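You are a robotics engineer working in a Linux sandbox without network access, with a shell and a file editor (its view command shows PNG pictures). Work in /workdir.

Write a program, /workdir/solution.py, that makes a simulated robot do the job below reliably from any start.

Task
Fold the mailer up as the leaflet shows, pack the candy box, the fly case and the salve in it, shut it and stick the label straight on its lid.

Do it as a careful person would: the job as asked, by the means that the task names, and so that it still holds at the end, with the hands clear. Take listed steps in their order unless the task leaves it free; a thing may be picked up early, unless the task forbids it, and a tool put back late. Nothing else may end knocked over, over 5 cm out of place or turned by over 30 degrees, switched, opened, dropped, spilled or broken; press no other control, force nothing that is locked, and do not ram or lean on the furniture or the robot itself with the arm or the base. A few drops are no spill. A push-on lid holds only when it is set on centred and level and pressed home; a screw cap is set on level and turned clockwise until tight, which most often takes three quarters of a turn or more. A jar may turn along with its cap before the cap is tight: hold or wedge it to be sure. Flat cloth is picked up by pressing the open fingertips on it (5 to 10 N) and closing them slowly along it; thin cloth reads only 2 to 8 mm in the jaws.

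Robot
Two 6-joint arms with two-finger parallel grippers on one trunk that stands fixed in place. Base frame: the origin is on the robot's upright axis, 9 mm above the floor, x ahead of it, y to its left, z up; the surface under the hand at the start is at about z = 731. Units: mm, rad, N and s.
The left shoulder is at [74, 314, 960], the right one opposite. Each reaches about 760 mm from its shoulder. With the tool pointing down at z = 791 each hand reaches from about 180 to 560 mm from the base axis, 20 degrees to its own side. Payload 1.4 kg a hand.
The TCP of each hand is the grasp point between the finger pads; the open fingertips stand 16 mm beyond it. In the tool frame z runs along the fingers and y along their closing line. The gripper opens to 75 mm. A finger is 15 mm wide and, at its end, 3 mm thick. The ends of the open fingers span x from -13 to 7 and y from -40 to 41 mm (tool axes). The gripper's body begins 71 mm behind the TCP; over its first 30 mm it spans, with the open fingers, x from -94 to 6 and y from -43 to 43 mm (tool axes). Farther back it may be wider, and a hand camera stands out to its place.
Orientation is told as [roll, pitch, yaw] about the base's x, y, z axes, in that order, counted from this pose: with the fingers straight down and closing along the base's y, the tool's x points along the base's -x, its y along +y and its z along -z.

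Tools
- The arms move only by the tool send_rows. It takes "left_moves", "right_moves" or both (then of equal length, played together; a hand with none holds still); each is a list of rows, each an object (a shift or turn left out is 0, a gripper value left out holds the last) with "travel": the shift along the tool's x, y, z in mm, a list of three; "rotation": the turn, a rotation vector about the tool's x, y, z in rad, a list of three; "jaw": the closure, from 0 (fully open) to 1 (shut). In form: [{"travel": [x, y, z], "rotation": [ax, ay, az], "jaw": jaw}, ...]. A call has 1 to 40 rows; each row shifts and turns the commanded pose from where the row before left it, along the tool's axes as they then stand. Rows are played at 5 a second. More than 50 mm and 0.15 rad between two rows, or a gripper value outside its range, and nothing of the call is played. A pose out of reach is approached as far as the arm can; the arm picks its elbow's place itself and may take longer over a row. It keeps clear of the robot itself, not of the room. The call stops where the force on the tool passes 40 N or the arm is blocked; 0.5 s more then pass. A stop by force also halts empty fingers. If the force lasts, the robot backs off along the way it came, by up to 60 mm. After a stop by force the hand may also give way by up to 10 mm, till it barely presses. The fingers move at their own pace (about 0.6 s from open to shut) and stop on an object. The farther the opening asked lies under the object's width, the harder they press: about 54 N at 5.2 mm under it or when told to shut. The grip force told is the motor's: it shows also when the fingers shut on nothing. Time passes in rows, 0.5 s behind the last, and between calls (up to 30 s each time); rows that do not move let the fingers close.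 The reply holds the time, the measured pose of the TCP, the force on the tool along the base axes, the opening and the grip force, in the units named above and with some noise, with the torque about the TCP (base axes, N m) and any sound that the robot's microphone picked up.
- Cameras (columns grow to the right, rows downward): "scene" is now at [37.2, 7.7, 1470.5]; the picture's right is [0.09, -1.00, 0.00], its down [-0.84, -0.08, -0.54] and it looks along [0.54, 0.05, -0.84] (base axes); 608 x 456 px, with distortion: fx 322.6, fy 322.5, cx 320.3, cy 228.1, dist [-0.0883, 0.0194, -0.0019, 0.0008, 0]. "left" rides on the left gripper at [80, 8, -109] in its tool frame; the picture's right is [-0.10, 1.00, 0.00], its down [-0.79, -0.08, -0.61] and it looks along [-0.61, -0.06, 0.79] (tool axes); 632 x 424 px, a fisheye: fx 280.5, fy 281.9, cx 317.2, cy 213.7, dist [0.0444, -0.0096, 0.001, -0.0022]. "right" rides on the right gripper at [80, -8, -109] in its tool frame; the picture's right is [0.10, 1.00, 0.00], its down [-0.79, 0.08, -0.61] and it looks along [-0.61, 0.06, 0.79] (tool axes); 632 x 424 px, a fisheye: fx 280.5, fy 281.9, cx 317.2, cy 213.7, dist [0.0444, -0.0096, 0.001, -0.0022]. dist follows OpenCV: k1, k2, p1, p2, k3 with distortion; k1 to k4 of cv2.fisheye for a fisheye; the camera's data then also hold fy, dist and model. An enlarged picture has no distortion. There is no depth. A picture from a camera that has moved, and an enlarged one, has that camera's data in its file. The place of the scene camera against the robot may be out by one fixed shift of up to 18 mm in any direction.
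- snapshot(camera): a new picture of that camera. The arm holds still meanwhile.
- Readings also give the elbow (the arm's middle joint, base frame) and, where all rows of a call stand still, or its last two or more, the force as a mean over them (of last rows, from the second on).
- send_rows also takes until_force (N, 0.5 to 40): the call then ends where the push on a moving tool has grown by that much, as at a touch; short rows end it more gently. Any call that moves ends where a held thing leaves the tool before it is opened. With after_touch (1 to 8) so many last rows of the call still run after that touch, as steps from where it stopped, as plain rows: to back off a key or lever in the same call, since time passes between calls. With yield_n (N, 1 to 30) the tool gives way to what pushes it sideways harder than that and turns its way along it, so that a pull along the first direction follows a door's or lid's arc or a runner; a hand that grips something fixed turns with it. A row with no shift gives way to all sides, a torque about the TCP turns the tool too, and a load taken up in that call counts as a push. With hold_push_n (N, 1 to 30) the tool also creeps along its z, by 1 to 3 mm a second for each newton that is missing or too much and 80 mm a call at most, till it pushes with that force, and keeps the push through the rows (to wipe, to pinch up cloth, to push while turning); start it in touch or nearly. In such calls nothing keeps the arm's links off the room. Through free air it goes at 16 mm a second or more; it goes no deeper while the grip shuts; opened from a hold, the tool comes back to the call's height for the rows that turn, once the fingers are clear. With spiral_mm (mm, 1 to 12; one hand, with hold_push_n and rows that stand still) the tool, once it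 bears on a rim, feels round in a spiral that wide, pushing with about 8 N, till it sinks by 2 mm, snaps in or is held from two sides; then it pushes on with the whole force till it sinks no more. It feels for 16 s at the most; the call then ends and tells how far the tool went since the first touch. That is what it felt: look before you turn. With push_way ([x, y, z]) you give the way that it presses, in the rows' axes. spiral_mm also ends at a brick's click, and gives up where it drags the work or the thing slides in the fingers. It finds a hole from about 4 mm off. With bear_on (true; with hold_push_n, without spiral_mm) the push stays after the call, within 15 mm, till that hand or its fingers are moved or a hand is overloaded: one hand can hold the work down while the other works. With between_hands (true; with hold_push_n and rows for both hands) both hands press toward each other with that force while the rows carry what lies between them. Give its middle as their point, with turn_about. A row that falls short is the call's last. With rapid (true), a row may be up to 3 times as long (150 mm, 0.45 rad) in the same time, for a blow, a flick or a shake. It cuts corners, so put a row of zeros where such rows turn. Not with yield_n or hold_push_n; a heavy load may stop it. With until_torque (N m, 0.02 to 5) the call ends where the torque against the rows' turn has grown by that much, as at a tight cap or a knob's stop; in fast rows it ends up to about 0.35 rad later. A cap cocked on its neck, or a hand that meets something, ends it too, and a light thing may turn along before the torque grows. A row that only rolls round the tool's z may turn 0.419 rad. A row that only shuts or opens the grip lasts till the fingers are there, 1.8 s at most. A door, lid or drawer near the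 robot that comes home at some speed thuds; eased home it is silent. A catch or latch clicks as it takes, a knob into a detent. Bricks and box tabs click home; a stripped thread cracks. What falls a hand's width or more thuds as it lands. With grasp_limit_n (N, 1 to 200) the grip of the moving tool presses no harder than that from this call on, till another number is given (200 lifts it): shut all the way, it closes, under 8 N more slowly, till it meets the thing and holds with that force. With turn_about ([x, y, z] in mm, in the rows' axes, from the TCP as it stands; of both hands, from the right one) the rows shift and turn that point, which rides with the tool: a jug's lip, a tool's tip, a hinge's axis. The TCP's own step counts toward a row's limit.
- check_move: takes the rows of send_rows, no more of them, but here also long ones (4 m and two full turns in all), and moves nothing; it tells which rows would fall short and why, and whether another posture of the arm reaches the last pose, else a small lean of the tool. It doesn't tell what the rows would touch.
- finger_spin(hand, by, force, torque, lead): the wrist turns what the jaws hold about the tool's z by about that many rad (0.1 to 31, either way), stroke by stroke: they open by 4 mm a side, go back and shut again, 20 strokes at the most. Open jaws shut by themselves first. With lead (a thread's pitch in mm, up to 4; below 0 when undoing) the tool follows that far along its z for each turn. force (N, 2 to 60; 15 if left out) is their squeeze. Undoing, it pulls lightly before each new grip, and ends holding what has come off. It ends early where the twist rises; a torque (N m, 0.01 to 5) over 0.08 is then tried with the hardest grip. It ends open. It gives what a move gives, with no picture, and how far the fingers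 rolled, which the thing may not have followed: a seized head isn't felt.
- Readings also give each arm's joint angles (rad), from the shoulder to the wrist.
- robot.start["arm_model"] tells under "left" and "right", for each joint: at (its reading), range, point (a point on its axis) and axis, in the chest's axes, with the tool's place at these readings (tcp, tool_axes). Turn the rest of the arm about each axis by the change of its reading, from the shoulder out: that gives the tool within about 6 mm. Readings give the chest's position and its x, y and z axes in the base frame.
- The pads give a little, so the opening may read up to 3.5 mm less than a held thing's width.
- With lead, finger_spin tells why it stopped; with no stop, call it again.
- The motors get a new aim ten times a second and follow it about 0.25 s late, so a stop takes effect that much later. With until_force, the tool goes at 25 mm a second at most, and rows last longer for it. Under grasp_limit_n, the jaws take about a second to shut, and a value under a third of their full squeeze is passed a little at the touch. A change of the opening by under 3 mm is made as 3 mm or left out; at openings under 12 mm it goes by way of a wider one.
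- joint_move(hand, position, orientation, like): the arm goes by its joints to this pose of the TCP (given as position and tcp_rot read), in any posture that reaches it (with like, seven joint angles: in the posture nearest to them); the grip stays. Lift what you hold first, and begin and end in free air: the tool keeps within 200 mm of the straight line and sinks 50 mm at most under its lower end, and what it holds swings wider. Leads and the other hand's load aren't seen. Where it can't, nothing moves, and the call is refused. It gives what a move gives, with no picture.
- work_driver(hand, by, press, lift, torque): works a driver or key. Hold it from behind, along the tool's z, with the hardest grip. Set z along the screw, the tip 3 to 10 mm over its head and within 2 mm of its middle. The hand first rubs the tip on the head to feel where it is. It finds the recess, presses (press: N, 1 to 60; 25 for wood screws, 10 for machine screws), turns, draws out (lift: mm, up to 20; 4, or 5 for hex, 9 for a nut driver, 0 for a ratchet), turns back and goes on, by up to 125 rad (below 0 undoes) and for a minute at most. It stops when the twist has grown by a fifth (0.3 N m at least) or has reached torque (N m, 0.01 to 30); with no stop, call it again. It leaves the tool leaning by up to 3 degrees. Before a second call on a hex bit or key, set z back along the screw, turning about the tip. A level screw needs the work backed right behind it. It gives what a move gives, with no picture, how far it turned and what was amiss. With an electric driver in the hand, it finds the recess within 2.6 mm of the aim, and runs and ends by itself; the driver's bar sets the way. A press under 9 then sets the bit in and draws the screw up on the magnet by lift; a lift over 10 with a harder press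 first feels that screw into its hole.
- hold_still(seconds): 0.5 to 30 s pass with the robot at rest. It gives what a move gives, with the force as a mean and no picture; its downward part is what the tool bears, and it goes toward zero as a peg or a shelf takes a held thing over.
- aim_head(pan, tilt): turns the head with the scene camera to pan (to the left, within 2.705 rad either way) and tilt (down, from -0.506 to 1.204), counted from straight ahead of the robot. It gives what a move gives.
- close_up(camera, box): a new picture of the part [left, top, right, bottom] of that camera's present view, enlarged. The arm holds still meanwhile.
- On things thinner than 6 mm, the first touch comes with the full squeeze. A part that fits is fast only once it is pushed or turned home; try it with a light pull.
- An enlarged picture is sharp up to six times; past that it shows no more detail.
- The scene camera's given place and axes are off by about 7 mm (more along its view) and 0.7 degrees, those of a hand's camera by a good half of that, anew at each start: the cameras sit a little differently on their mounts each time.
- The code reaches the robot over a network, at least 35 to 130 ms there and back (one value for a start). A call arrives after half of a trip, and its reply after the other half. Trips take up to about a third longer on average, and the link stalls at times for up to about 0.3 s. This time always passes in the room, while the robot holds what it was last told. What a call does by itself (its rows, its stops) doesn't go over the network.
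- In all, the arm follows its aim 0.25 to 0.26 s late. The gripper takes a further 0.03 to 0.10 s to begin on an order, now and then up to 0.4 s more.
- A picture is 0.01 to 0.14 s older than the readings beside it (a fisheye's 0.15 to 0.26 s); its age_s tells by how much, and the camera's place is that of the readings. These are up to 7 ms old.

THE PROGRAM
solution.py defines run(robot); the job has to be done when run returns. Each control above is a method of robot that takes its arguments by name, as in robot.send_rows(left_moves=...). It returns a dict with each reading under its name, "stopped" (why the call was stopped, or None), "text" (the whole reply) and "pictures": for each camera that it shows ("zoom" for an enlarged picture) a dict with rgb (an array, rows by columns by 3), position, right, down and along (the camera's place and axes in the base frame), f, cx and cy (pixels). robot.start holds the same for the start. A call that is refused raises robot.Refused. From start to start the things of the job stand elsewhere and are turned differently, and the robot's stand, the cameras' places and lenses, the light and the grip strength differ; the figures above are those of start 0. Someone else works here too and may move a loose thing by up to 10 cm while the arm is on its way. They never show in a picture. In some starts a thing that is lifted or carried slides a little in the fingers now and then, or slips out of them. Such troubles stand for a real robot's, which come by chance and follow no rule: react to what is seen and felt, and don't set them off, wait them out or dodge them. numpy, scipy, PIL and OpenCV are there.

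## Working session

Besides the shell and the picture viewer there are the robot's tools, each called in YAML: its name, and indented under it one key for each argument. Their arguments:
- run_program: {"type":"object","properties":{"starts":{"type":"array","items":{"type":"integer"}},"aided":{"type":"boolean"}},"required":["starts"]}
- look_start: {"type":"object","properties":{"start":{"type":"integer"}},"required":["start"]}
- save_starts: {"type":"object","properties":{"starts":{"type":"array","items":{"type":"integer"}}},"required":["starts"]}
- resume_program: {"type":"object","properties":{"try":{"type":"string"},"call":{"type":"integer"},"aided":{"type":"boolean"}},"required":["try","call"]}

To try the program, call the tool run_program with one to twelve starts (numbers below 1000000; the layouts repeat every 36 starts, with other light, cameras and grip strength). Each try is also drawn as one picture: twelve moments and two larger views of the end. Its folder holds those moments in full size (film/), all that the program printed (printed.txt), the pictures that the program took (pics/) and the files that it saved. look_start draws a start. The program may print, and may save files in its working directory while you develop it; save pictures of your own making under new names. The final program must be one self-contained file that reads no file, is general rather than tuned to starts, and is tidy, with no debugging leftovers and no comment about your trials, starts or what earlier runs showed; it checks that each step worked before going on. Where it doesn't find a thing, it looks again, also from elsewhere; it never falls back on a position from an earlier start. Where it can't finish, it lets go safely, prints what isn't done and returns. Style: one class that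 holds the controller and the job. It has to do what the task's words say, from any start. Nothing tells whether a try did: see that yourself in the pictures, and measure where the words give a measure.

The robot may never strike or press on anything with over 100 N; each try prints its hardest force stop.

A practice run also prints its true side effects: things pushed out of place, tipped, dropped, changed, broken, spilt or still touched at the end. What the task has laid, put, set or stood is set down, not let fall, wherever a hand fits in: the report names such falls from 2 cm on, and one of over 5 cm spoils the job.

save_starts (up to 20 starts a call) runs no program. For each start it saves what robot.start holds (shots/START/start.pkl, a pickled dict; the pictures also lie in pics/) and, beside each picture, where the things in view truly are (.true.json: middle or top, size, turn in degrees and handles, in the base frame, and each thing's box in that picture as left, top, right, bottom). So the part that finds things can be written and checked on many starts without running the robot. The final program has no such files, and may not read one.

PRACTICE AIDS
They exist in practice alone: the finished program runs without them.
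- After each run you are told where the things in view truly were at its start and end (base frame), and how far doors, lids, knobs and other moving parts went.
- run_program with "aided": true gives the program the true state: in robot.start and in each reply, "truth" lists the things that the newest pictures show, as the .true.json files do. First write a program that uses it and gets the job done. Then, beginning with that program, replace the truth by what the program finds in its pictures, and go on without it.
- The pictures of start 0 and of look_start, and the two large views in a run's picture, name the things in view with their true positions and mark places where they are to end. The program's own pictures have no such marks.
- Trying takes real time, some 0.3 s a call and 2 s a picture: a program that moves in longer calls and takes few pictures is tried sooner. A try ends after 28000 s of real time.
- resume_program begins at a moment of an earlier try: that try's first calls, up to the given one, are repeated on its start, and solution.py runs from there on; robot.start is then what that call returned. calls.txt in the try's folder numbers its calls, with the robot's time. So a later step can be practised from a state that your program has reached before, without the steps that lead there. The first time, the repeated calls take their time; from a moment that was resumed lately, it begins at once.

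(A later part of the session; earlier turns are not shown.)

View /workdir/runs/101_start737/film.png

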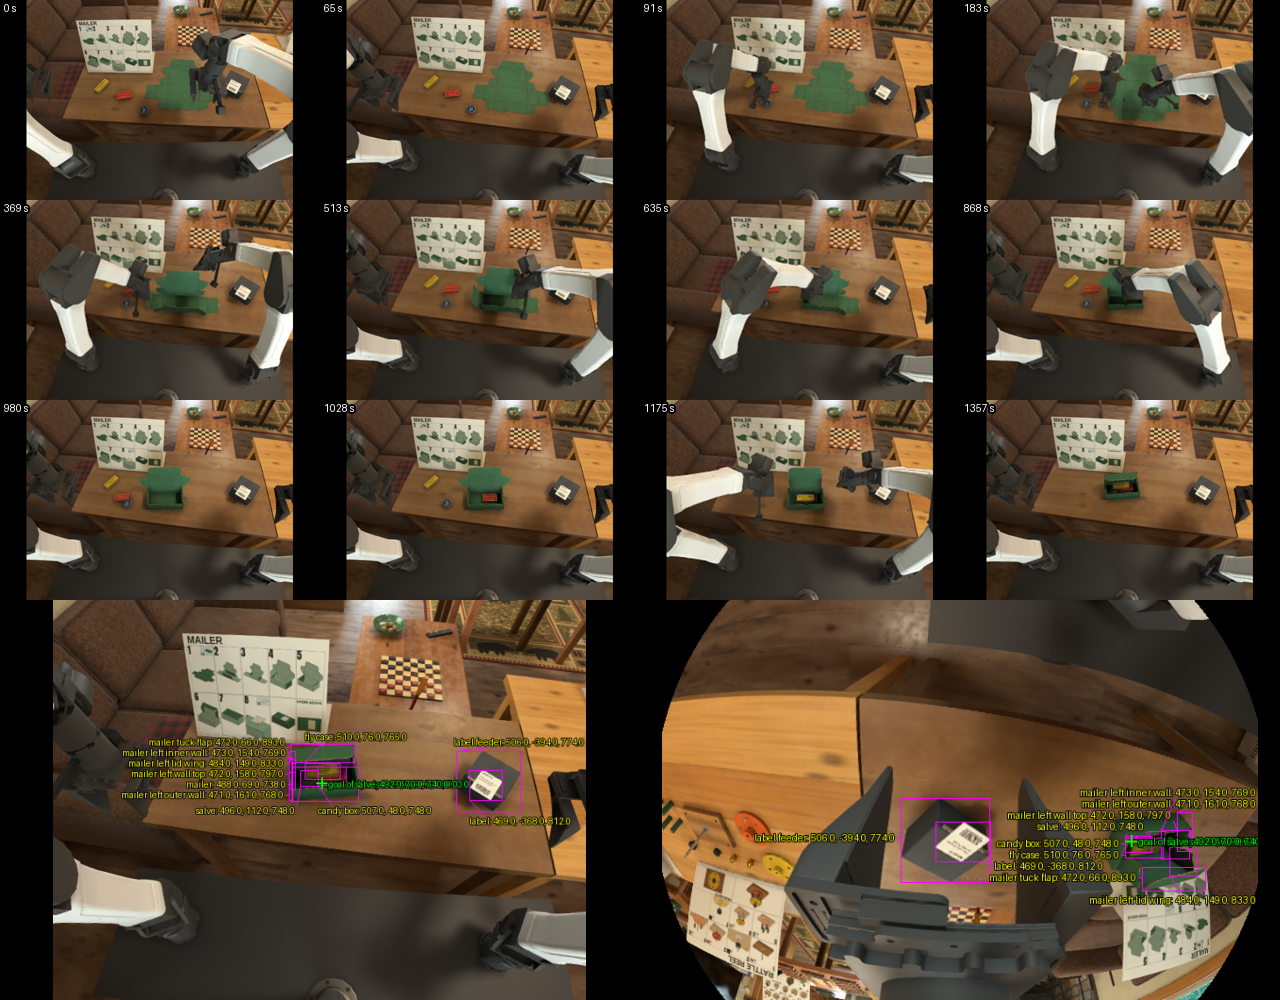

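View /workdir/runs/101_start922/film.png

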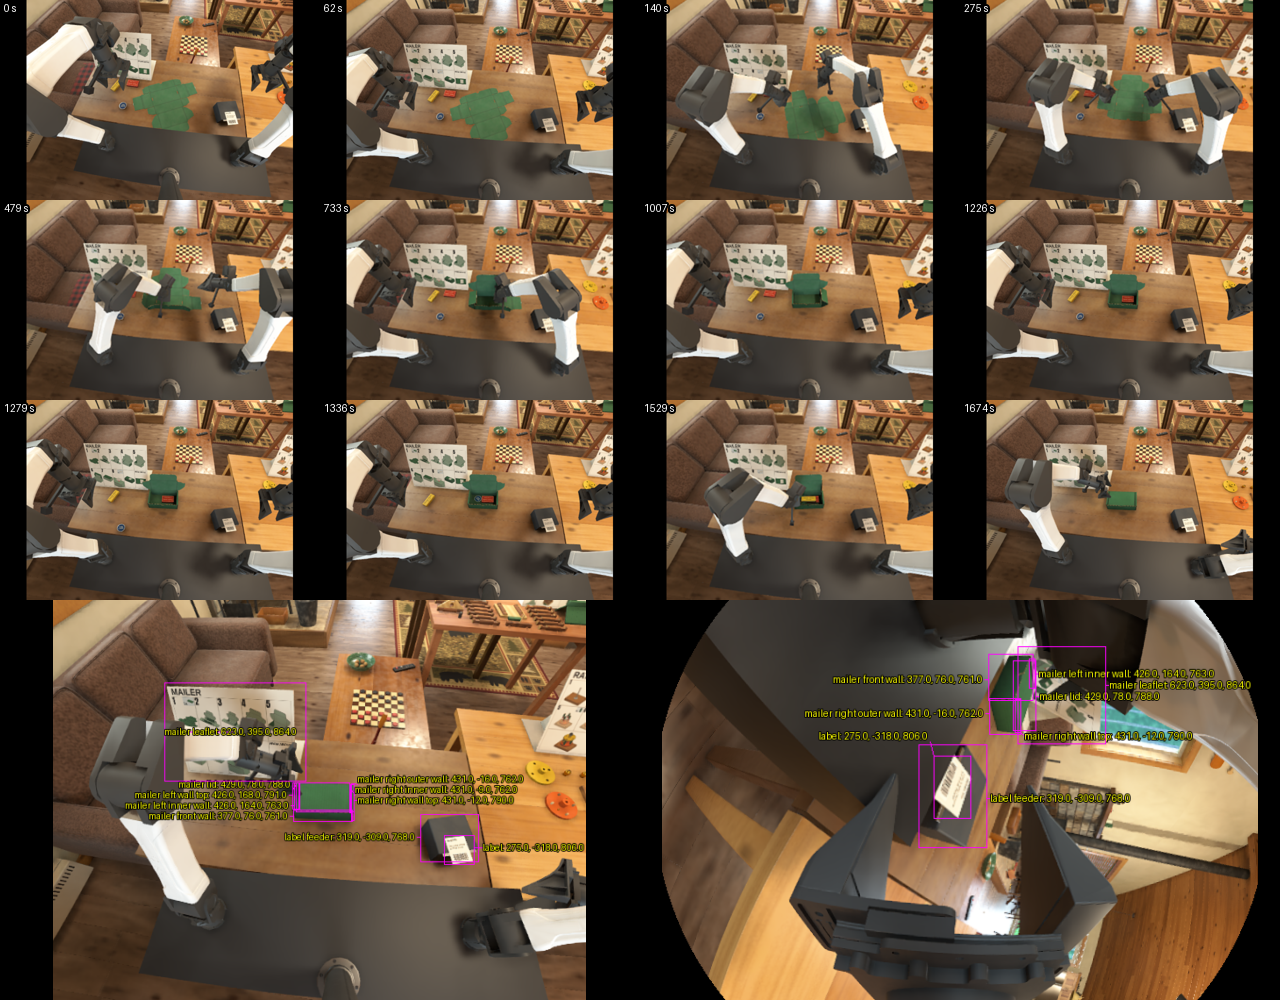

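```bash
cd /workdir && wc -l base.py card.py vis.py track.py things.py c1.py c2.py c3.py c4.py mk.py && cat mk.py && ls runs/101_start922 && tail -n 25 runs/101_start922/calls.txt | cut -c1-260
```

```text
   194 base.py
    43 card.py
    90 vis.py
   166 track.py
    84 things.py
   360 c1.py
   185 c2.py
   297 c3.py
   482 c4.py
    11 mk.py
  1912 total
import sys,base64,glob,pickle,os,zlib
# mk.py [exp.py] [run call] | mk.py final
FILES='base card vis track things c1 c2 c3 c4'.split()
src=''.join(open(f+'.py').read()+('' if f[0]=='c' and f!='card' else '\n\n') for f in FILES)
st=[]
if sys.argv[1:]==['final']: open('solution.py','w').write(''.join(l for l in src.splitlines(True) if 'self.note(' not in l and '# DEV' not in l)); sys.exit()
for r,c in zip(sys.argv[2::2],sys.argv[3::2]):
    f=glob.glob('runs/%s/%03d_*.state'%(r,int(c)))[0]
    st+=[base64.b64encode(zlib.compress(open(f,'rb').read())).decode()]; print('resume',f)
open('solution.py','w').write(src+open('dev.py').read()+(open(sys.argv[1]).read() if len(sys.argv)>1 else '')+f'\nSTATE={st!r}\n')
compile(open('solution.py').read(),'s','exec')
calls.txt
film
film.png
pics
printed.txt
solution.py
1069 1651.6 s send_rows
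1070 1652.3 s send_rows
1071 1653.1 s send_rows
1072 1653.8 s send_rows
1073 1654.6 s send_rows
1074 1655.4 s send_rows
1075 1656.1 s send_rows
1076 1656.9 s send_rows
1077 1657.6 s send_rows
1078 1658.6 s send_rows
1079 1658.7 s close_up
1080 1659.6 s send_rows
1081 1660.3 s send_rows
1082 1661.1 s send_rows
1083 1664.8 s send_rows
1084 1666.2 s send_rows
1085 1667.3 s send_rows
1086 1668.1 s send_rows
1087 1669.0 s send_rows
1088 1670.3 s send_rows
1089 1671.1 s send_rows
1090 1671.8 s send_rows
1091 1672.6 s send_rows
1092 1673.3 s send_rows
1093 1674.1 s send_rows
```

```bash
cd /workdir && cat c1.py
```

```text
# The job

# For each joint: how far friction leaves it behind (rad), and its motor's stiffness (N m for a rad).
FRICTION_LAG = np.array([4.5, 13, 9, 10, 8, 8]) / 1000
STIFFNESS = np.array([80, 80, 80, 10, 10, 10.0])
ELBOW_UP = np.array([0, 0.8, 1.4, 0.9, 1.5, 0])
# How large an arm's errors may be: those of its base, the joints' zeros, their sag, their play and the camera's mount.
ERROR_SPREAD = np.array([[20, 20, 20, .02, .02, .03], [.01, .02, .02, .04, .04, .08], [0, .001, .002, .006, .006, 0],
                         [0, 0, 0, .004, .004, .002], [4, 4, 4, .01, .01, .01]])
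PARK = {h: frame([240, SIDE[h] * 400, 1000], DOWN) for h in HANDS}
# Points at the fingers' ends, in the tool's frame.
END = (0, 0, TIP)
FLAT_END = (0, -3, TIP)
CORNER = (7, 0, TIP)
FAR_TIP = (7, 22, TIP)
FINGERTIPS = [[6.5, -39.3, TIP], [6.5, 39.3, TIP]]
# Views of the flat blank for a hand's camera: tilt and place.
VIEWS = [((0, 0, 0), (-50, 30, 170)), ((-35, 20, 10), (-60, 100, 130)), ((-10, 42, 0), (-60, 150, 125)),
         ((15, 35, 25), (-130, 80, 125)), ((20, 0, 30), (-160, 0, 125)), ((45, 10, 5), (-60, -20, 125)),
         ((60, -8, -8), (-10, 130, 125)), ((90, 28, 0), (-30, 170, 125)), ((90, 10, 30), (-110, 60, 125)),
         ((130, 25, 15), (-20, 90, 140))]
MIDDLE = (38.6, 0, 0)
# Small panels, on which a fingertip has the best hold of the flat blank.
SPOTS = np.array([(x, s * y, 0) for x, y in ((-78, 112), (0, 128), (78, 112), (165, 105)) for s in (1, -1)])
SLIDE_TILTS = [(50, 25, 12), (10, 22, 8), (90, 15, 20), (10, 10, 0), (-30, 10, 0), (120, 12, 12), (-45, 8, 20)]
FETCH_TILT = (45, 50, 18)
CLAMP_TILT = (0, 0, 50)
DAB_TILT = (90, 45, 5)
SHUT = {"lid": 90, "tuck": 90}
AJAR = {"lid": 54, "tuck": 50}
LABEL_PLACE = (1.5, -20, 60)
LABEL_DROOP = 5
GRIP = frame([-4, 0, 3], turn([0, 1, 0], -10) @ DOWN) @ frame([-7, 0, -TIP])
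# The roll of a side: the outer and the inner wall's angles, how far up the finger bears, the opening, the lean.
ROLL = [(60, 35, 38, 54, 15), (80, 45, 38, 62, 15), (92, 55, 40, 72, 15), (92, 80, 43, 72, 18), (92, 86, 44, 54, 18),
        (92, 100, 45, 54, 15), (92, 120, 46, 48, 10), (91, 135, 46, 40, 5), (90, 150, 46, 30, 0)]
# What each part of the work asks of the mailer's place: the room that card and hands take up round it (as balls),
# the least x and y for the arms' reach, and the best heading.
FOR_BLANK = (np.vstack([np.c_[RIM[::6], np.zeros(len(RIM[::6]))],
                        [(67, 269, 82, 20), (57, 301, 146, 20), (144, 215, 235, 13), (125, 268, 255, 13),
                         (85, 160, 55, 20), (-125, -190, 80, 25), (49, -155, 53, 20), (181, -181, 59, 13),
                         (249, -211, 89, 13), (97, -216, 114, 13), (-46, 270, 106, 20), (-216, 166, 74, 20)]]),
             (440, -20), 0)
FOR_RIGHT = (np.vstack([string((-110, -150, 10), (70, -190, 10), 25, 3),
                        [(0, -110, 0, 25), (55, 95, 0, 0), (65, 130, 120, 0), (16, 150, 111, 20), (101, -64, 103, 13),
                         (136, -123, 237, 36), (-195, 100, 100, 20)]]), (435, 40), 8)
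FOR_TUCK = (np.vstack([[(-115, -244, 112, 45), (-175, -247, 130, 45), (66, -151, 57, 20)], FOR_RIGHT[0][3:]]),
            (435, 40), 8)
FOR_EARS = (np.vstack([[(-40, -225, 10, 20), (40, -215, 10, 20), (40, -268, 82, 20), (-160, -215, 90, 20)],
                       FOR_RIGHT[0][:6]]), (420, 0), 8)
FOR_LEFT = (np.array([(102, 217, 194, 13), (65, 303, 149, 20), (63, 275, 128, 20), (80, 130, 110, 10),
                      (-60, -115, 95, 15), (55, 95, 0, 0), (55, -95, 0, 0), (-55, -95, 0, 0), (55, -130, 90, 0),
                      (-195, -100, 100, 20)]), (425, -20), 4)
# The things to pack: the width across the grip, and where each is to lie in the mailer.
GOODS = {"candy box": (48, (12, -26, 1.5)), "salve": (49, (12, 43, 1.5)), "fly case": (36, (10, 0, 18.5))}


def lean(yaw=0.0, left=0.0, ahead=0.0):
    """Tool axes: fingers down, turned by yaw, then swung to point to the left and ahead (degrees)."""
    return turn([1, 0, 0], left) @ turn([0, 1, 0], -ahead) @ turn(UP, yaw) @ DOWN


def heading(T):
    return float(np.degrees(np.arctan2(T[1, 0], T[0, 0])))


def apart(A, B):
    """The longest way that a point of the flat blank has to go from one frame to the other."""
    return np.linalg.norm(put(A, RIM) - put(B, RIM), axis=1).max()


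def shortfall(lacks):
    """One measure for several demands, each of which lacks so many mm (or is met, below zero)."""
    return np.linalg.norm(np.maximum(lacks, 0), axis=0)


def steps(a, b, step=15):
    return np.linspace(a, b, 2 + int(abs(b - a) / step))[1:]


def polar(hinge, angle, r, off=0.0):
    """(outward, up) of a point r along a flap at this angle, off behind its inner face."""
    c, s = np.cos(np.radians(angle)), np.sin(np.radians(angle))
    return hinge + r * c + off * s, 1.5 + r * s - off * c


def rolled(outer, angle, r, off=0.0):
    """A point r along a side's inner wall that stands at this angle on the raised outer wall, off behind it."""
    return np.array([0, *np.add(polar(93.3, outer, 62), polar(0, angle, r, off))]) - (0, 0, 3)


def row(start, end):
    step = inv(start) @ end
    return {"travel": step[:3, 3].tolist(), "rotation": rotvec(step).tolist()}


def rows_needed(start, end, travel, rotation):
    step = inv(start) @ end
    return 1 + int(max(np.linalg.norm(step[:3, 3]) / travel, np.linalg.norm(rotvec(step)) / rotation))


def drawn_back(pose, distance):
    """The tool's frame, moved off half upward and half along the fingers, but never away from the robot."""
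    x, y, z = UP - pose[:3, 2]
    return frame(distance * unit([min(x, 0), y, z])) @ pose


class Packer:
    """Leads the two soft arms and does the job with them. A step that cannot be done raises RuntimeError."""

    def __init__(self, robot):
        self.robot = robot
        self.state = robot.start
        self.arm = {h: arm_model(robot.start, h) for h in HANDS}
        self.sent = {h: self.reading(h) for h in HANDS}
        self.lag = dict.fromkeys(HANDS, FRICTION_LAG)
        self.stay()
        self.adrift = True
        self.clicks = 0
        self.level = self.box = self.work = np.eye(4)
        self.scene = self.table = self.leaflet = self.feeder = None
        self.folds = dict.fromkeys(NAMES[1:], 0.0)
        self.locked = set()
        self.packing, self.packed = False, []

    # The arms

    def reading(self, hand):
        R = Rot.from_euler("xyz", self.state[hand + "_tcp_rot"]).as_matrix()
        return frame(self.state[hand + "_position"], R @ DOWN)

    def motors(self, hand):
        return inverse(self.arm[hand], self.reading(hand), np.array(self.state[hand + "_joint angles"])[JOINTS])[0]

    def tool(self, hand):
        push = -np.array(self.state[hand + "_wrist_force"]) * self.push[hand].any()
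        return true_tool(self.arm[hand], self.motors(hand), push)

    def opening(self, hand):
        return self.state[hand + "_gripper_width"]

    def solve(self, hand, goal, q, push=None):
        """Motor angles that bring the real tool to goal, and the miss in mm."""
        arm = self.arm[hand]
        for _ in range(4):
            before = q
            q, miss = inverse(arm, goal @ inv(true_tool(arm, q, push)) @ forward(arm, q)[0], q)
            if np.abs(q - before).max() < 0.02:
                break
        return q, miss

    def reaches(self, hand, path):
        """Whether the robot would take the hand through these frames without falling short."""
        q, aims = self.q[hand], [self.sent[hand]]
        for goal in path:
            q = self.solve(hand, goal, q)[0]
            aims.append(forward(self.arm[hand], q)[0])
        reply = self.robot.check_move(**{hand + "_moves": list(map(row, aims, aims[1:]))})
        return "every row is in reach" in reply["text"]

    def move(self, paths, speed=150, jaw=None, push=None, rest=0, **options):
        """Lead the hands along their lists of frames, together. push: the forces (work frame) to end each leg with."""
        paths = {h: p if isinstance(p, list) else [p] for h, p in paths.items()}
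        jaw, push = jaw or {}, push or {}
        legs = max([len(p) for p in paths.values()] + [1])
        for h in [*jaw, *push]:
            paths.setdefault(h, [self.goal[h]] * legs)
        forces = {h: np.broadcast_to(push.get(h, (0, 0, 0)), (legs, 3)) @ self.work[:3, :3].T for h in paths}
        plan = {h: [] for h in paths}
        for leg in range(legs):
            count = max(rows_needed(self.goal[h], paths[h][leg], speed / 5, min(0.13, speed / 400)) for h in paths)
            for h, path in paths.items():
                first, force = self.goal[h], self.push[h]
                for t in np.arange(1, count + 1) / count:
                    self.goal[h] = between(first, path[leg], t)
                    self.push[h] = force + t * (forces[h][leg] - force)
                    q = self.solve(h, self.goal[h], self.q[h], self.push[h])[0]
                    self.way[h] = np.clip(self.way[h] + (q - self.q[h]) / 0.003, -1, 1)
                    self.trim[h] *= np.exp(-np.abs(q - self.q[h]) / 0.05)
                    self.q[h] = q
                    plan[h].append(self.aim(h))
        self.play(plan, jaw, rest, **options)

    def aim(self, hand):
        """The pose to command so that the motors come to self.q, against friction and the wanted push."""
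        arm, q = self.arm[hand], self.q[hand]
        give = forward(arm, q)[1][:3].T @ self.push[hand] / 1000 / STIFFNESS
        return forward(arm, np.clip(q + self.lag[hand] * self.way[hand] + self.trim[hand] + give, *arm["range"].T))[0]

    def play(self, plan, jaw, rest=0, **options):
        """Send the rows that lead through the planned poses; go on after a slip or a row that falls a little short."""
        count = len(next(iter(plan.values()))) + rest
        poses = [{**self.sent, **{h: way[min(k, len(way) - 1)] for h, way in plan.items()}} for k in range(count)]
        hands, breaks = list(plan), 0
        while poses:
            rows, trail = {h: [] for h in hands}, []
            for index, aims in enumerate(poses):
                for left in range(max(rows_needed(self.sent[h], aims[h], 49, 0.148) for h in hands), 0, -1):
                    before, self.sent = self.sent, {h: between(self.sent[h], aims[h], 1 / left) for h in HANDS}
                    trail.append((index, self.sent))
                    for h in hands:
                        rows[h].append(row(before[h], self.sent[h]))
            for h, opening in jaw.items():
                rows[h][0]["jaw"] = float(np.clip(1 - opening / 75, 0, 1))
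            try:
                self.state = self.robot.send_rows(**{h + "_moves": r[:40] for h, r in rows.items()}, **options)
            except self.robot.Refused as refusal:
                self.state = {**self.state, "stopped": str(refusal), "text": ""}
            self.clicks += "heard: click" in self.state["text"]
            stop = self.state["stopped"] or ""
            why = stop or "".join(re.findall(r".*out of reach.*", self.state["text"]))
            played = min(int(re.search(r"row (\d+)|$", why).group(1) or 40), len(trail))
            index, self.sent = trail[played - 1]
            if stop:
                self.sent = {h: self.reading(h) for h in HANDS}
            if why:
                self.adrift, hands, breaks = True, HANDS, breaks + 1
                short = int(re.search(r"short by (\d+)|$", why).group(1) or 99)
                if breaks > 40 or short > 30 and "left the tool" not in stop:
                    self.stay()
                    raise RuntimeError("a move was cut short: " + why)
            poses = poses[index + (not stop):]

    def stay(self):
        """Drop what was planned, and go on from where the arms are."""
        self.q = {h: self.motors(h) for h in HANDS}
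        self.goal = {h: true_tool(self.arm[h], self.q[h]) for h in HANDS}
        self.way, self.trim, self.push = ({h: np.zeros(n) for h in HANDS} for n in (6, 6, 3))

    def settle(self, hand):
        """Take out what friction has left between the goal and the tool, in free air."""
        for _ in range(4):
            if np.linalg.norm(self.tool(hand)[:3, 3] - self.goal[hand][:3, 3]) < 1.2:
                return
            gap = self.q[hand] - self.motors(hand)
            back = (gap * self.way[hand] < 0) & (np.abs(gap) > 0.0015)
            self.trim[hand] = np.where(back, 0, self.trim[hand] + 0.8 * gap)
            self.way[hand] = np.where(back, 0.8 * np.sign(gap), self.way[hand])
            self.play({hand: [self.aim(hand)]}, {})

    def anchor(self):
        """A stop leaves the commanded poses unknown; in free air, a move by the joints fixes them again."""
        for h in HANDS if self.adrift else ():
            pose = self.aim(h)
            angles = Rot.from_matrix(pose[:3, :3] @ DOWN).as_euler("xyz")
            self.state = self.robot.joint_move(hand=h, position=pose[:3, 3].tolist(), orientation=angles.tolist(),
                                               like=self.state[h + "_joint angles"])
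            self.sent[h] = pose
        self.adrift = False

    def wait(self, seconds):
        self.state = self.robot.hold_still(seconds=seconds)
        self.clicks += "heard: click" in self.state["text"]

    def let_go(self):
        """Break off: open the jaws a little, and wide on the way up, as springy card would cling to them."""
        for _ in range(3):
            with suppress(RuntimeError):
                self.move({}, jaw={h: self.opening(h) + 25 for h in HANDS}, grasp_limit_n=200)
                self.move({h: frame(15 * UP) @ self.goal[h] for h in HANDS}, 20, dict.fromkeys(HANDS, 75), rest=3)
                self.withdraw()
                return
        raise RuntimeError("the hands do not come clear")

    def way_home(self, hand):
        """Frames from the work up to the parking place: straight, or by the joints where the wrist would jam."""
        clear = drawn_back(self.goal[hand], max(self.box[2, 3] + 120 - self.goal[hand][2, 3], 20))
        way = [between(clear, PARK[hand], t) for t in steps(0, 1, 0.11)]
        first = q = self.solve(hand, clear, self.q[hand])[0]
        for pose in way:
            q, miss = self.solve(hand, pose, q)
            if miss > 15:
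                home = self.solve(hand, PARK[hand], ELBOW_UP)[0]
                way = [true_tool(self.arm[hand], first + t * (home - first)) for t in steps(0, 1, 0.11)]
                self.note('home by joints', hand, first)
                break
        return [frame(10 * UP) @ self.goal[hand], clear, *way]

    def withdraw(self, *hands):
        """Take the hands off the work and out of the head's view."""
        away = [h for h in hands or HANDS if not np.allclose(self.goal[h], PARK[h], atol=0.01)]
        if away:
            self.move({h: self.way_home(h) for h in away}, 220)

    def pose(self, hand, point, tilt=(0, 0, 0), tip=END):
        """The tool's frame with its point tip at a point of the work frame; tilt is yaw, inward and ahead.

        All three are written for the left hand and mirrored for the right."""
        s = SIDE[hand]
        return (self.work @ frame(np.multiply(point, [1, s, 1]), lean(-s * tilt[0], -s * tilt[1], tilt[2]))
                @ frame(np.multiply(tip, [-1, -s, -1])))

    def tip(self, hand, tip=END):
        """Where a point of the tool really is, in the terms of pose."""
        mirror = [1, SIDE[hand], 1]
        return put(inv(self.work) @ self.tool(hand), np.multiply(tip, mirror)) * mirror

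    def go(self, hand, points, tilt=(0, 0, 0), tip=END, speed=120, push=(0, 0, 0), jaw=None, rest=0, **options):
        """Lead one hand through these points, in the terms of pose."""
        points = np.atleast_2d(points)
        poses = [self.pose(hand, p, t, tip) for p, t in zip(points, np.broadcast_to(tilt, points.shape))]
        self.move({hand: poses}, speed, None if jaw is None else {hand: jaw},
                  {hand: np.multiply(push, [1, SIDE[hand], 1])}, rest, **options)

    def come(self, hand, points, tilt=(0, 0, 0), tip=END, jaw=0):
        """Come in fast to the first point, and more slowly through the others."""
        tilts = np.broadcast_to(tilt, np.shape(points))
        self.go(hand, points[0], tilts[0], tip, 220, jaw=jaw)
        self.go(hand, points[1:], tilts[1:], tip)

    def press(self, hand, x, y, tilt, force=20):
        """Come down on the card and pin it to the table with the fingertips."""
        above = (x, y, 0) + 110 * unit(UP - lean(0, -tilt[1], tilt[2])[:, 2])
        self.come(hand, [above, (x, y, 30), (x, y, 15)], tilt)
        self.pin(hand, x, y, tilt, force)

    def pin(self, hand, x, y, tilt, force=20):
        pushes = np.outer([0, 4, force / 2, force], -UP)
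        self.go(hand, [(x, y, z) for z in (5, 1.5, 1.5, 1.5)], tilt, speed=25, push=pushes)

    def hold(self, hand, force=17):
        self.press(hand, -8, 33, (0, 17, 22), force)

    def sweep(self, hand, place, angles, tilt, force=0.0, speed=70, rest=0):
        """Lead the fingertips through place(angle) at tilt(angle), pushing along their way."""
        ahead = np.sign(angles[-1] - angles[0])
        pushes = [force * unit(place(a + ahead) - place(a)) for a in angles]
        self.go(hand, [place(a) for a in angles], [tilt(a) for a in angles], END, speed, pushes, rest=rest)

    def give(self, hand, way):
        """How many mm a newton pushes the tool back along this way of the work frame."""
        way = self.work[:3, :3] @ np.multiply(way, [1, SIDE[hand], 1])
        lever = forward(self.arm[hand], self.q[hand])[1][:3].T @ way
        return float(np.sum(lever**2 / STIFFNESS)) / 1000

    def rub(self, tracks, tilts):
        """Set the fingertips on something that lies on the table, and draw it along their tracks of points."""
        def poses(k, *heights):
            return {h: [self.pose(h, track[k] + z * UP, tilts[h]) for z in heights] for h, track in tracks.items()}
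        forces, last = dict.fromkeys(tracks, 3.0), len(next(iter(tracks.values()))) - 1
        self.move(poses(0, 110, 14), 200, dict.fromkeys(tracks, 0))
        self.move(poses(0, 0), 25, push=dict.fromkeys(tracks, -3 * UP))
        for k in [*range(1, last + 1), last]:
            ways = {h: unit(track[k] - track[k - 1] + 1e-6) for h, track in tracks.items()}
            self.move(poses(k, 0), 60, push={h: forces[h] * ways[h] * [1, SIDE[h], 1] - 3 * UP for h in tracks})
            for h, track in tracks.items():
                forces[h] = np.clip(forces[h] + (track[k] - self.tip(h)) @ ways[h] / self.give(h, ways[h]), 0, 7)
        self.move(poses(last, 4, 60), 150)

    def bend(self, hand, place, angles, tilt, force=3.0, most=9.0, way=None):
        """Lead the fingertips through place(angle) step by step, pushing as hard as it takes to keep up."""
        least = 0.7 * force
        for angle in angles:
            along = unit(way(angle) if way else place(angle + 1) - place(angle))
            for _ in range(4):
                self.go(hand, place(angle), tilt(angle), END, 70, force * along)
                lag, before = (place(angle) - self.tip(hand)) @ along, force
                force = np.clip(force + 0.8 * lag / self.give(hand, along), least, most)
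                if lag < (3 if angle == angles[-1] else 5) or before == most:
                    break
```

```bash
cd /workdir && sed -n 95,330p c4.py
```

```text
        goal = self.best_place(needs)
        for _ in range(2):
            if np.subtract(*self.drawbacks([self.box, goal], needs)) > 7:
                self.attempt({}, self.shift, goal)

    def drag(self, name, thing, taken):
        """Drag a thing with a fingertip to the nearest handy spot, clear of the others and of the taken points."""
        start = thing[:3, 3]
        others = [self.find(other)[:3, 3] for other in GOODS if other != name and other not in self.packed]
        shifts = np.mgrid[-240:241:20, -240:241:20, :1].reshape(3, -1).T
        shifts = shifts[np.linalg.norm(shifts, axis=1) > 25]
        spots, way = start + shifts, start + np.array([0.35, 0.7, 1])[:, None] * shifts[:, None]
        lacks = [70 - self.inset(spots), put(inv(self.leaflet), spots)[:, 1] - 340,
                 0.3 * (np.abs(spots[:, 0] - 400) - 90), 80 - cKDTree(taken).query(spots)[0],
                 55 - self.clearance(np.dstack([way, 0 * way[..., 0]]), robot=False),
                 0.1 * np.linalg.norm(shifts, axis=1)]
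        lacks += [0.5 * ((70, 70, 105) - np.linalg.norm(way - other, axis=2)).max(1) for other in others]
        shifts = shifts[shortfall(lacks).argsort()[:200]]
        shift = next((s for s in shifts if self.grip_on(name, frame(s) @ thing, 28) is not None), shifts[0])
        self.work = frame([*start[:2], self.box[2, 3] + 15.5])
        tilts = list(product((0, 50, 100, 140), (0, -20, 20), (0, -20, 20, 35)))
        paths = {tilt: [self.pose("left", p, tilt) for p in (110 * UP, -10 * UP, shift)] for tilt in tilts}
        tilts.sort(key=lambda tilt: np.abs(tilt).sum() / 50 - min(30, *(self.room("left", T) for T in paths[tilt][1:])))
        tilt = next((tilt for tilt in tilts if self.reaches("left", paths[tilt])), tilts[0])
        self.note('drag', name, start[:2], shift[:2], tilt)
        self.rub({"left": np.outer([0, 0.1, 0.6, 1], shift)}, {"left": tilt})

    # Packing

    def grip_on(self, name, thing, margin):
        """The left hand's best grip across a thing that lies on the table, or None if there is no room for one."""
        foot = frame([*thing[:2, 3], self.box[2, 3] - 1.5], thing[:3, :3])
        grips = [foot @ frame(axes=turn(UP, a)) @ GRIP for a in range(0, 360, 30 if name == "salve" else 180)]
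        twists = [abs(heading(G @ frame(axes=DOWN)) + 40) for G in grips]
        for grip in (grips[k] for k in np.argsort(twists) if twists[k] < 115):
            path = [frame(z * UP) @ grip for z in (80, 40, 0)]
            path = [between(self.goal["left"], path[0], t) for t in (0.25, 0.5, 0.75)] + path
            if all(self.room("left", pose) > margin for pose in path) and self.reaches("left", path):
                return grip
        return None

    def take(self, name, thing, grip):
        """Grip a thing on the table, after a last look from close by."""
        for _ in range(3):
            self.move({"left": frame(80 * UP) @ grip}, 200, {"left": 75}, rest=1)
            seen = self.patch_near(self.hand_view("left"), name, thing[:3, 3], 160)
            before = thing
            if seen is not None:
                thing = frame(seen[:3, 3], (thing if name == "salve" else seen)[:3, :3])
            self.note('hand sees', name, seen is not None, (thing - before)[:2, 3], round(heading(thing) - heading(before)))
            grip = self.grip_on(name, thing, 7)
            if grip is None:
                raise RuntimeError(f"there is no room to grip the {name}")
            if np.linalg.norm((thing - before)[:3, 3]) < 15:
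                break
        self.move({"left": frame(25 * UP) @ grip}, 120, {"left": GOODS[name][0] + 24})
        self.settle("left")
        self.move({"left": grip}, 50)
        self.move({}, jaw={"left": 0}, rest=4, grasp_limit_n=12)
        return grip

    def pack(self, name, thing, grip):
        """Carry a thing round the lid's wing and set it down in the mailer, or else back where it lay."""
        def over(x, y, z):
            return self.box @ frame((x, y, z + 0.13 * width), turn(UP, -90) @ turn([1, 0, 0], 15)) @ GRIP

        def ease(stop):
            return min(25, *(self.room("left", between(way[-1], stop, t)) for t in steps(0, 1, 0.3)))

        def carry(*path):
            if abs(self.opening("left") - width) > 8:
                raise RuntimeError(f"the {name} is not in the jaws")
            self.move({"left": list(path)}, 150)
            way.extend(path)
        width, (x, y, z) = GOODS[name]
        way = [self.take(name, thing, grip)]
        try:
            carry(frame(45 * UP) @ way[0])
            carry(max((over(-35, out, 45) for out in (230, 270, 310, 350)), key=ease))
            self.survey({})
            carry(over(-25, 165, 85), over(x - 22, y, 80), over(x - 4, y, z + 20))
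            self.settle("left")
            self.move({"left": over(x, y, z)}, 40, push={"left": -UP})
            if self.tool("left")[2, 3] > self.goal["left"][2, 3] + 14:
                raise RuntimeError(f"the {name} does not go down into the mailer")
        except RuntimeError:
            if self.opening("left") > 8:
                self.move({"left": way[::-1]}, 100)
            raise
        self.move({}, jaw={"left": width + 12}, rest=3, grasp_limit_n=200)
        self.move({"left": [over(x - 18, y, z + 70), over(x - 50, y + 60, z + 120)]}, 150)

    def pack_all(self):
        self.packing = True
        for name, (_, place) in GOODS.items():
            for count in range(1, 9):
                self.place_box(FOR_RIGHT)
                thing = self.find(name)
                grip = self.grip_on(name, thing, 15)
                if grip is None or count % 3 == 0:
                    self.attempt({}, self.drag, name, thing, put(self.box, RIM[RIM_PANEL == 0]))
                    continue
                self.attempt({}, self.pack, name, thing, grip)
                seen = self.patch_near(self.look(self.box[:3, 3], 90), name, self.box[:3, 3], 100, place[2] + 1.5, 20)
                if seen is not None and np.all(np.abs(put(inv(self.box), seen[:3, 3])[:2]) < (30, 60)):
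                    self.packed.append(name)
                    break
            else:
                raise RuntimeError(f"the {name} does not get into the mailer")
        self.packing = False

    # Shutting

    def clamp(self, hand):
        """Hold the mailer down by a side."""
        self.come(hand, [(-40, 150, 120), (-30, 92, 75), (-18, 90, 43)], CLAMP_TILT, jaw=40)
        self.go(hand, (-18, 90, 43), CLAMP_TILT, jaw=0, rest=4, grasp_limit_n=18)
        self.go(hand, (-18, 90, 43), CLAMP_TILT, push=-14 * UP)

    def unclamp(self, hand):
        self.go(hand, (-18, 90, 43), CLAMP_TILT)
        self.go(hand, (-18, 90, 43), CLAMP_TILT, jaw=30, rest=2, grasp_limit_n=200)
        self.go(hand, [(-30, 92, 75), (-45, 170, 130)], [CLAMP_TILT, (0, 0, 30)])

    def fold_wing(self, hand):
        def arc(e):
            c, s = np.cos(np.radians(e)), np.sin(np.radians(e))
            return np.array([55 - 35 * s + 5 * c, 82.2 + 35 * c + 8 * s, 108])

        def tilt(e):
            return 90, 50, np.interp(e, [0, 60], [5, 20])
        self.clamp(OTHER[hand])
        self.come(hand, [(20, 180, 150), (78, 160, 140), (75, 117, 108)], tilt(0))
        self.bend(hand, arc, [0, 20, 40, 60], tilt, 1, 6)
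        self.bend(hand, arc, [75, 90, 105, 125, 145, 160], tilt, 3, 8)
        self.wait(6)
        self.go(hand, [(15, 55, 110), (-6, 80, 112), (-10, 150, 150)], tilt(150))
        self.unclamp(OTHER[hand])

    def fold_tuck(self):
        """Pinch the tuck flap's right end; bearing down on the mailer, fold first the flap and then the lid with it.

        A lid that is too far down for the flap to go in is first raised again, while the left hand holds the mailer."""
        def grip(lid, tuck, out=0.0):
            folded = about([53, 0, 58], [0, -1, 0], lid) @ about([53, 0, 158], [0, -1, 0], tuck)
            upright = self.pose("right", (53, 54 + out, 202), (90, 87 - 0.2 * out, 0), CORNER)
            return self.box @ folded @ inv(self.box) @ upright
        lid, tuck = self.folds["lid"] + self.folds["back"] - 90, self.folds["tuck"]
        self.move({"right": [grip(t * lid, t * tuck, 70) for t in (0, 0.5, 1)]}, 220, {"right": 44})
        self.move({"right": grip(lid, tuck)}, 80)
        self.settle("right")
        self.move({}, jaw={"right": 0}, rest=3)
        with suppress(RuntimeError):
            if lid > 30:
                self.come("left", [(-50, 150, 130), (-36, 90, 70)], (70, 45, 30), CORNER)
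                self.go("left", (-36, 89, 60), (70, 45, 30), CORNER, 30, -7 * UP)
                angles = steps(lid, -5)
                pulls = [3.5 * turn([0, -1, 0], a)[:, 0] for a in angles]
                self.move({"right": [grip(a, tuck) for a in angles]}, 60, push={"right": pulls}, rest=25)
                lid = 0
            path = [grip(lid, tuck)] + [grip(0, t) for t in steps(tuck, 114)]
            self.move({"right": path}, 80, push={"right": -6 * UP}, rest=12)
            self.withdraw("left")
            path = [grip(a, 102 - a) for a in (10, 22, 34)]
            self.move({"right": path}, 80, push={"right": np.outer([-4.5, -3.5, -2.8], UP)})
        self.move({"right": grip(18, 62)}, 80)
        self.move({}, jaw={"right": 30}, rest=2)
        self.move({"right": grip(18, 60, 70)}, 100)

    def steer_tuck(self):
        """One fingertip on the lid and one on the tuck flap steer the flap in; the right hand backs the mailer."""
        back = (90, 52, 0)

        def fork(a, t, push, backing=0.0, up=0.0, speed=70):
            lid = about([52, 0, 58], [0, -1, 0], a)
            near = put(lid @ about([52, 0, 157.5], [0, -1, 0], t), (54, 12, 197.5))
            ahead, _, rise = (put(lid, (54, 12, 138)) - near) * (1, 1, 2**0.5)
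            jaw = np.hypot(ahead, rise)
            near_tip = 7, -jaw / 2, TIP
            pose = self.pose("left", near + up * UP, (90 + np.degrees(np.arctan2(rise, ahead)), 45, 0), near_tip)
            self.move({"left": pose}, speed, {"left": jaw}, {"left": push, "right": (-backing, 0, 0)})
            return near[0] - self.tip("left", near_tip)[0]
        lid, tuck = self.folds["lid"] + self.folds["back"] - 90, self.folds["tuck"]
        self.come("right", [(20, 170, 150), (70, 130, 130), (72, 108, 92)], back)
        self.go("left", (-40, 110, 220), (60, 35, 10), speed=220)
        fork(lid, tuck, 0 * UP, up=25, speed=120)
        self.settle("left")
        for a, t, push in ((lid + 3, tuck, (0, 0, -0.5)), (36, 68, (0, 0, -1.5)), (47, 75, (1, 0, -2))):
            fork(max(a, lid), max(t, tuck), push)
        if self.tool("left")[2, 3] > self.goal["left"][2, 3] + 30:
            raise RuntimeError("the lid does not come down")
        self.go("right", [(70, 16, 84), (68, -8, 42)], back)
        self.go("right", (60, -8, 42), back, speed=30)
        force = 1.8
        for a, t in ((50, 87), (50, 98), (51, 108), (54, 112), (66, 110)):
            lag = fork(a, t, (force, 0, -2), max(0, force - 1.2)) + max(self.tip("right")[0] - 62, 0)
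            force = np.clip(force + 0.8 * lag / sum(self.give(h, (1, 0, 0)) for h in HANDS), 0, 5)
        self.move({"left": self.pose("left", (-20, -10, 78), (105, 45, 0), FAR_TIP),
                   "right": self.pose("right", (75, 16, 72), back)}, 60, {"left": 44}, {"left": -4 * UP})
        self.go("right", [(65, 50, 110), (30, 190, 140)], back)

    def shut_lid(self):
        tilt = (85, 35, 0)
        if self.folds["lid"] < 64:
            self.steer_tuck()
        else:
            self.come("left", [(-30, 60, 170), (-25, 0, 115)], tilt, FAR_TIP, 44)
        self.go("left", (-28, 0, 60), tilt, FAR_TIP, 40, -8 * UP)
        self.wait(10 if self.tip("left", FAR_TIP)[2] < 68 else 0.5)
        self.go("left", [(-28, 0, 68), (-70, 20, 110), (-70, 200, 140)], tilt, FAR_TIP)

    def check_lid(self):
        """To the head, a lid that stands ajar looks much like a shut one; so look across it from the side."""
        self.go("left", (-30, 170, 150), (85, 35, 0), speed=220, jaw=75, rest=1)
        pic = self.hand_view("left")
        self.withdraw()
        above = put(pic["T"] @ self.box, [(x, -90, 86) for x in range(-35, -9, 5)])
        self.note('above', sample(greenness(pic), project(pic, above)).mean())
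        if sample(greenness(pic), project(pic, above)).mean() > 0.12:
            self.folds.update(AJAR)

    def shut(self):
        for _ in range(4):
            if self.folds["lid"] < 25:
                for hand, needs in zip(HANDS, (FOR_LEFT, FOR_RIGHT)):
                    if self.folds[hand + " wing"] < 82:
                        self.place_box(needs)
                        self.achieve(hand + " wing", 82, {hand + " wing": 95}, self.fold_wing, hand)
                self.place_box(FOR_TUCK)
                self.achieve("tuck", 50, {"tuck": 60, "lid": 14}, self.fold_tuck)
            elif 42 < self.folds["lid"] < 64:
                self.attempt({"tuck": 60, "lid": 25}, self.fold_tuck)
            self.attempt(SHUT, self.shut_lid)
            if self.folds["lid"] > 64:
                self.check_lid()
            if self.folds["lid"] > 84:
```

```bash
cd /workdir && cat dev.py; sed -n 440,482p c4.py; ls *.py | tr '\n' ' '
```

```text
import pickle, time, base64, traceback, zlib, sys
from PIL import Image
np.set_printoptions(precision=1,suppress=True,linewidth=200)
SHORT={'mailer front wall':'F','mailer back wall':'B','mailer lid':'lid','mailer tuck flap':'tuck'}
for _a,_b in (('left','L'),('right','R')):
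    SHORT.update({f'mailer {_a} front ear':_b+'fe',f'mailer {_a} back ear':_b+'be',f'mailer {_a} outer wall':_b+'o',f'mailer {_a} wall top':_b+'t',f'mailer {_a} inner wall':_b+'i',f'mailer {_a} lid wing':_b+'w'})
LONG={'F':'front','B':'back','lid':'lid','tuck':'tuck',**{a+k:b+' '+v for a,b in (('L','left'),('R','right')) for k,v in dict(fe='front ear',be='back ear',w='wing',o='outer',t='top',i='inner').items()}}
class Quit(Exception): pass
class Count:
    def __init__(s,robot,n): s.r=robot; s.n=n; s.start=s.last=robot.start; s.Refused=robot.Refused
    def __getattr__(s,k):
        def f(**kw):
            s.n+=1
            try: s.last=getattr(s.r,k)(**kw)
            except s.Refused as e: print('  REFUSED',s.n,k,str(e)[:200]); raise
            if s.last.get('stopped'): print('  STOP',s.n,[f.name+':%d'%f.lineno for f in traceback.extract_stack()[-6:-2]],s.last['stopped'][:120])
            for l in s.last.get('text','').split('\n') if k in('send_rows','hold_still','joint_move') else ():
                if not l.startswith(('left_','right_','left joints','right joints','clock','chest','head','stopped','truth','stops so')): print('  !',s.n,l[:200])
            return s.last
        return f
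class Dev(Packer):
    def note(s,*a): print('  #',*a)
    def save(s,name):
        d={k:v for k,v in s.__dict__.items() if k not in('robot','pic')}
        d['state']={k:v for k,v in s.state.items() if k!='pictures'}
        d['scene']={k:v for k,v in s.scene.items() if k not in('green',)}; d['scene']['rgb']=np.zeros((456,608,0),np.uint8); d['n']=s.robot.n
        pickle.dump(d,open('%03d_%s.state'%(s.robot.n,name),'wb'))
    def look(s,*a):
        s.pic=Packer.look(s,*a); s.truth={t['name']:t for t in s.robot.last.get('truth',[])}; return s.pic
    def keep(s,tag,**more):
        p={k:v for k,v in s.pic.items() if k not in('green','rgb')}; name='v_%03d_%s'%(s.robot.n,tag)
        Image.fromarray(s.pic['rgb']).save(name+'.png'); pickle.dump(dict(pic=p,truth=s.truth,**more),open(name+'.pkl','wb'))
    def tell(s,est=True):
        old=s.__dict__.setdefault('told',{}); out=[]; m=s.truth.get('mailer')
        for k,v in SHORT.items():
            e=s.folds[LONG[v]]; t=s.truth[k]['now'] if k in s.truth else None
            if t is None:
                if est and abs(e-old.get(v+'e',0))>6: out.append('%s~%.0f'%(v,e)); old[v+'e']=e
            elif abs(t-old.get(v,0))>1.5 or (est and abs(e-t)>9): out.append('%s=%.0f'%(v,t)+est*('~%.0f'%e)); old[v]=t; old[v+'e']=e
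        if m:
            T=frame([*m['centre'][:2],0],turn(UP,m['yaw']+90))
            if not hasattr(s,'W'): s.W=s.box@inv(T)
            D=inv(s.W@T)@s.box; out.append('| err %.0f,%.0f,%.1f'%(*D[:2,3],heading(D))+(' tilt%.0f'%m['tilt'])*(m['tilt']>1))
        return ' '.join(out)+est*(' at %.0f,%.0f,%.0f'%(*s.box[:2,3],heading(s.box)))
    def survey(s,expected):
        before=dict(box=s.box,folds=dict(s.folds),expected=expected,locked=set(s.locked)); tag=s.__dict__.pop('tag','look') if sys._getframe(1).f_code.co_name!='pack' else 'mid'
        try: Packer.survey(s,expected)
        finally:
            s.keep(tag,before=before,box=s.box,folds=s.folds); print('[%d %s] %.0fs'%(s.robot.n,tag,s.robot.last.get('clock',s.state['clock'])),s.tell())
        s.save(tag)
        if tag in STOP_AT: raise Quit(tag)
    def attempt(s,expected,step,*a):
        s.tag=step.__name__+''.join('_'+str(x)[0] for x in a if not isinstance(x,np.ndarray)); Packer.attempt(s,expected,step,*a)
    def see(s,tag,r=130,at=(20,0,50)):
        s.look(put(s.box,at),r); s.keep(tag,box=s.box,work=s.work,tool=s.tool("right")); print('  <%d %s>'%(s.robot.n,tag),s.tell(False))
    def hand_view(s,h):
        s.pic=Packer.hand_view(s,h); s.keep('hand_'+h[0],tool=s.tool(h),feeder=s.feeder,box=s.box); return s.pic
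    def cam(s,h,tag):
        Image.fromarray(s.robot.snapshot(camera=h)['pictures'][h]['rgb']).save('v_%03d_%s.png'%(s.robot.n,tag))
    def rep(s,h,tag='',off=(0,0,16)):
        m=np.array([1,SIDE[h],1]); f=lambda v:','.join('%.0f'%x for x in v*m); t=put(inv(s.work)@s.tool(h),off)
        return ' '.join([tag+h[0].upper(),f(t),'e',f(t-put(inv(s.work)@s.goal[h],off)),'F',f(np.array(s.state[h+'_wrist_force'])),'w%.1f'%s.state[h+'_gripper_width']])
    def play(s,plan,*a,**k):
        Packer.play(s,plan,*a,**k)
        f=sys._getframe()
        while f.f_code.co_name in('play','move','go','come','sweep','bend','press','hold'): f=f.f_back
        t={t['name']:t for t in s.state.get('truth',[])}; old=s.__dict__.setdefault('told2',{}); new={v:t[k]['now'] for k,v in SHORT.items() if k in t}
        if 'mailer' in t: new.update(zip(('x','y','z','yaw','tilt'),(*t['mailer']['centre'],t['mailer']['yaw']+90,t['mailer']['tilt'])))
        new={k:v for k,v in new.items() if abs(v-old.get(k,0))>1.4}; old.update(new)
        open('trace.txt','a').write('%d %s:%d %s | %s\n'%(s.robot.n,f.f_code.co_name,f.f_lineno-f.f_code.co_firstlineno,'  '.join(s.rep(h) for h in plan),' '.join('%s=%.0f'%kv for kv in new.items())))
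STOP_AT=()
def run(robot):
    if STATE:
        j=Dev(Count(robot,0)) if 'arm_model' in robot.start else Dev.__new__(Dev)
        j.__dict__.update(min((pickle.loads(zlib.decompress(base64.b64decode(x))) for x in STATE),key=lambda d:abs(d['state']['clock']-robot.start['clock'])+np.abs(np.subtract(d['state']['left_position'],robot.start['left_position'])).sum())); j.robot=Count(robot,j.n)
    else: j=Dev(Count(robot,0))
    try: exp(j)
    except Exception as e: print('EXC',repr(e),[(f.name,f.lineno) for f in traceback.extract_tb(e.__traceback__)][1:])
    print(' '*3000)
def exp(j): j.do_job()
        skew = heading(inv(self.box) @ label)
        self.note("label", put(inv(self.box), label[:3, 3]), round(skew, 1))
        self.attempt(SHUT, self.smooth_label, label)
        self.achieve("lid", 84, SHUT, self.shut_lid)
        if abs(skew) > 8:
            raise RuntimeError("the label sticks askew")

    # The whole job

    def prepare(self):
        self.find_blank()
        self.find_room()
        for hand in HANDS:
            if not any(self.calibrate(hand) for _ in range(3)):
                raise RuntimeError(f"the {hand} hand's camera does not make out the blank")
        self.recentre()
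        self.find_room()
        self.feeder = self.find("label")
        self.place_blank()

    def fold_up(self):
        self.fold_walls()
        self.fold_side("left")
        self.place_box(FOR_EARS)
        self.fold_side("right")

    def do_job(self):
        stages = {"laying the blank ready": self.prepare, "folding it up": self.fold_up, "packing": self.pack_all,
                  "shutting the lid": self.shut, "sticking the label on": self.label}
        try:
            for name in list(stages):
                stages[name]()
                del stages[name]
        except Exception as trouble:
            print(f"Stopped, as {trouble}. Not done: {', '.join(stages)}.")
            with suppress(RuntimeError, self.robot.Refused):
                self.let_go()
        else:
            print("The mailer is folded, packed, shut and labelled.")


def run(robot):
    Packer(robot).do_job()
all.py an1.py an2.py an3.py an4.py an5.py base.py c1.py c2.py c3.py c4.py card.py ctl.py dev.py dry.py e.py e1.py ends.py ev.py geo.py hc.py job.py lint.py mk.py mkdata.py mont.py off.py rect.py sh.py solution.py sub.py summ.py t.py t2.py things.py top.py tr.py track.py tt.py vis.py 
```

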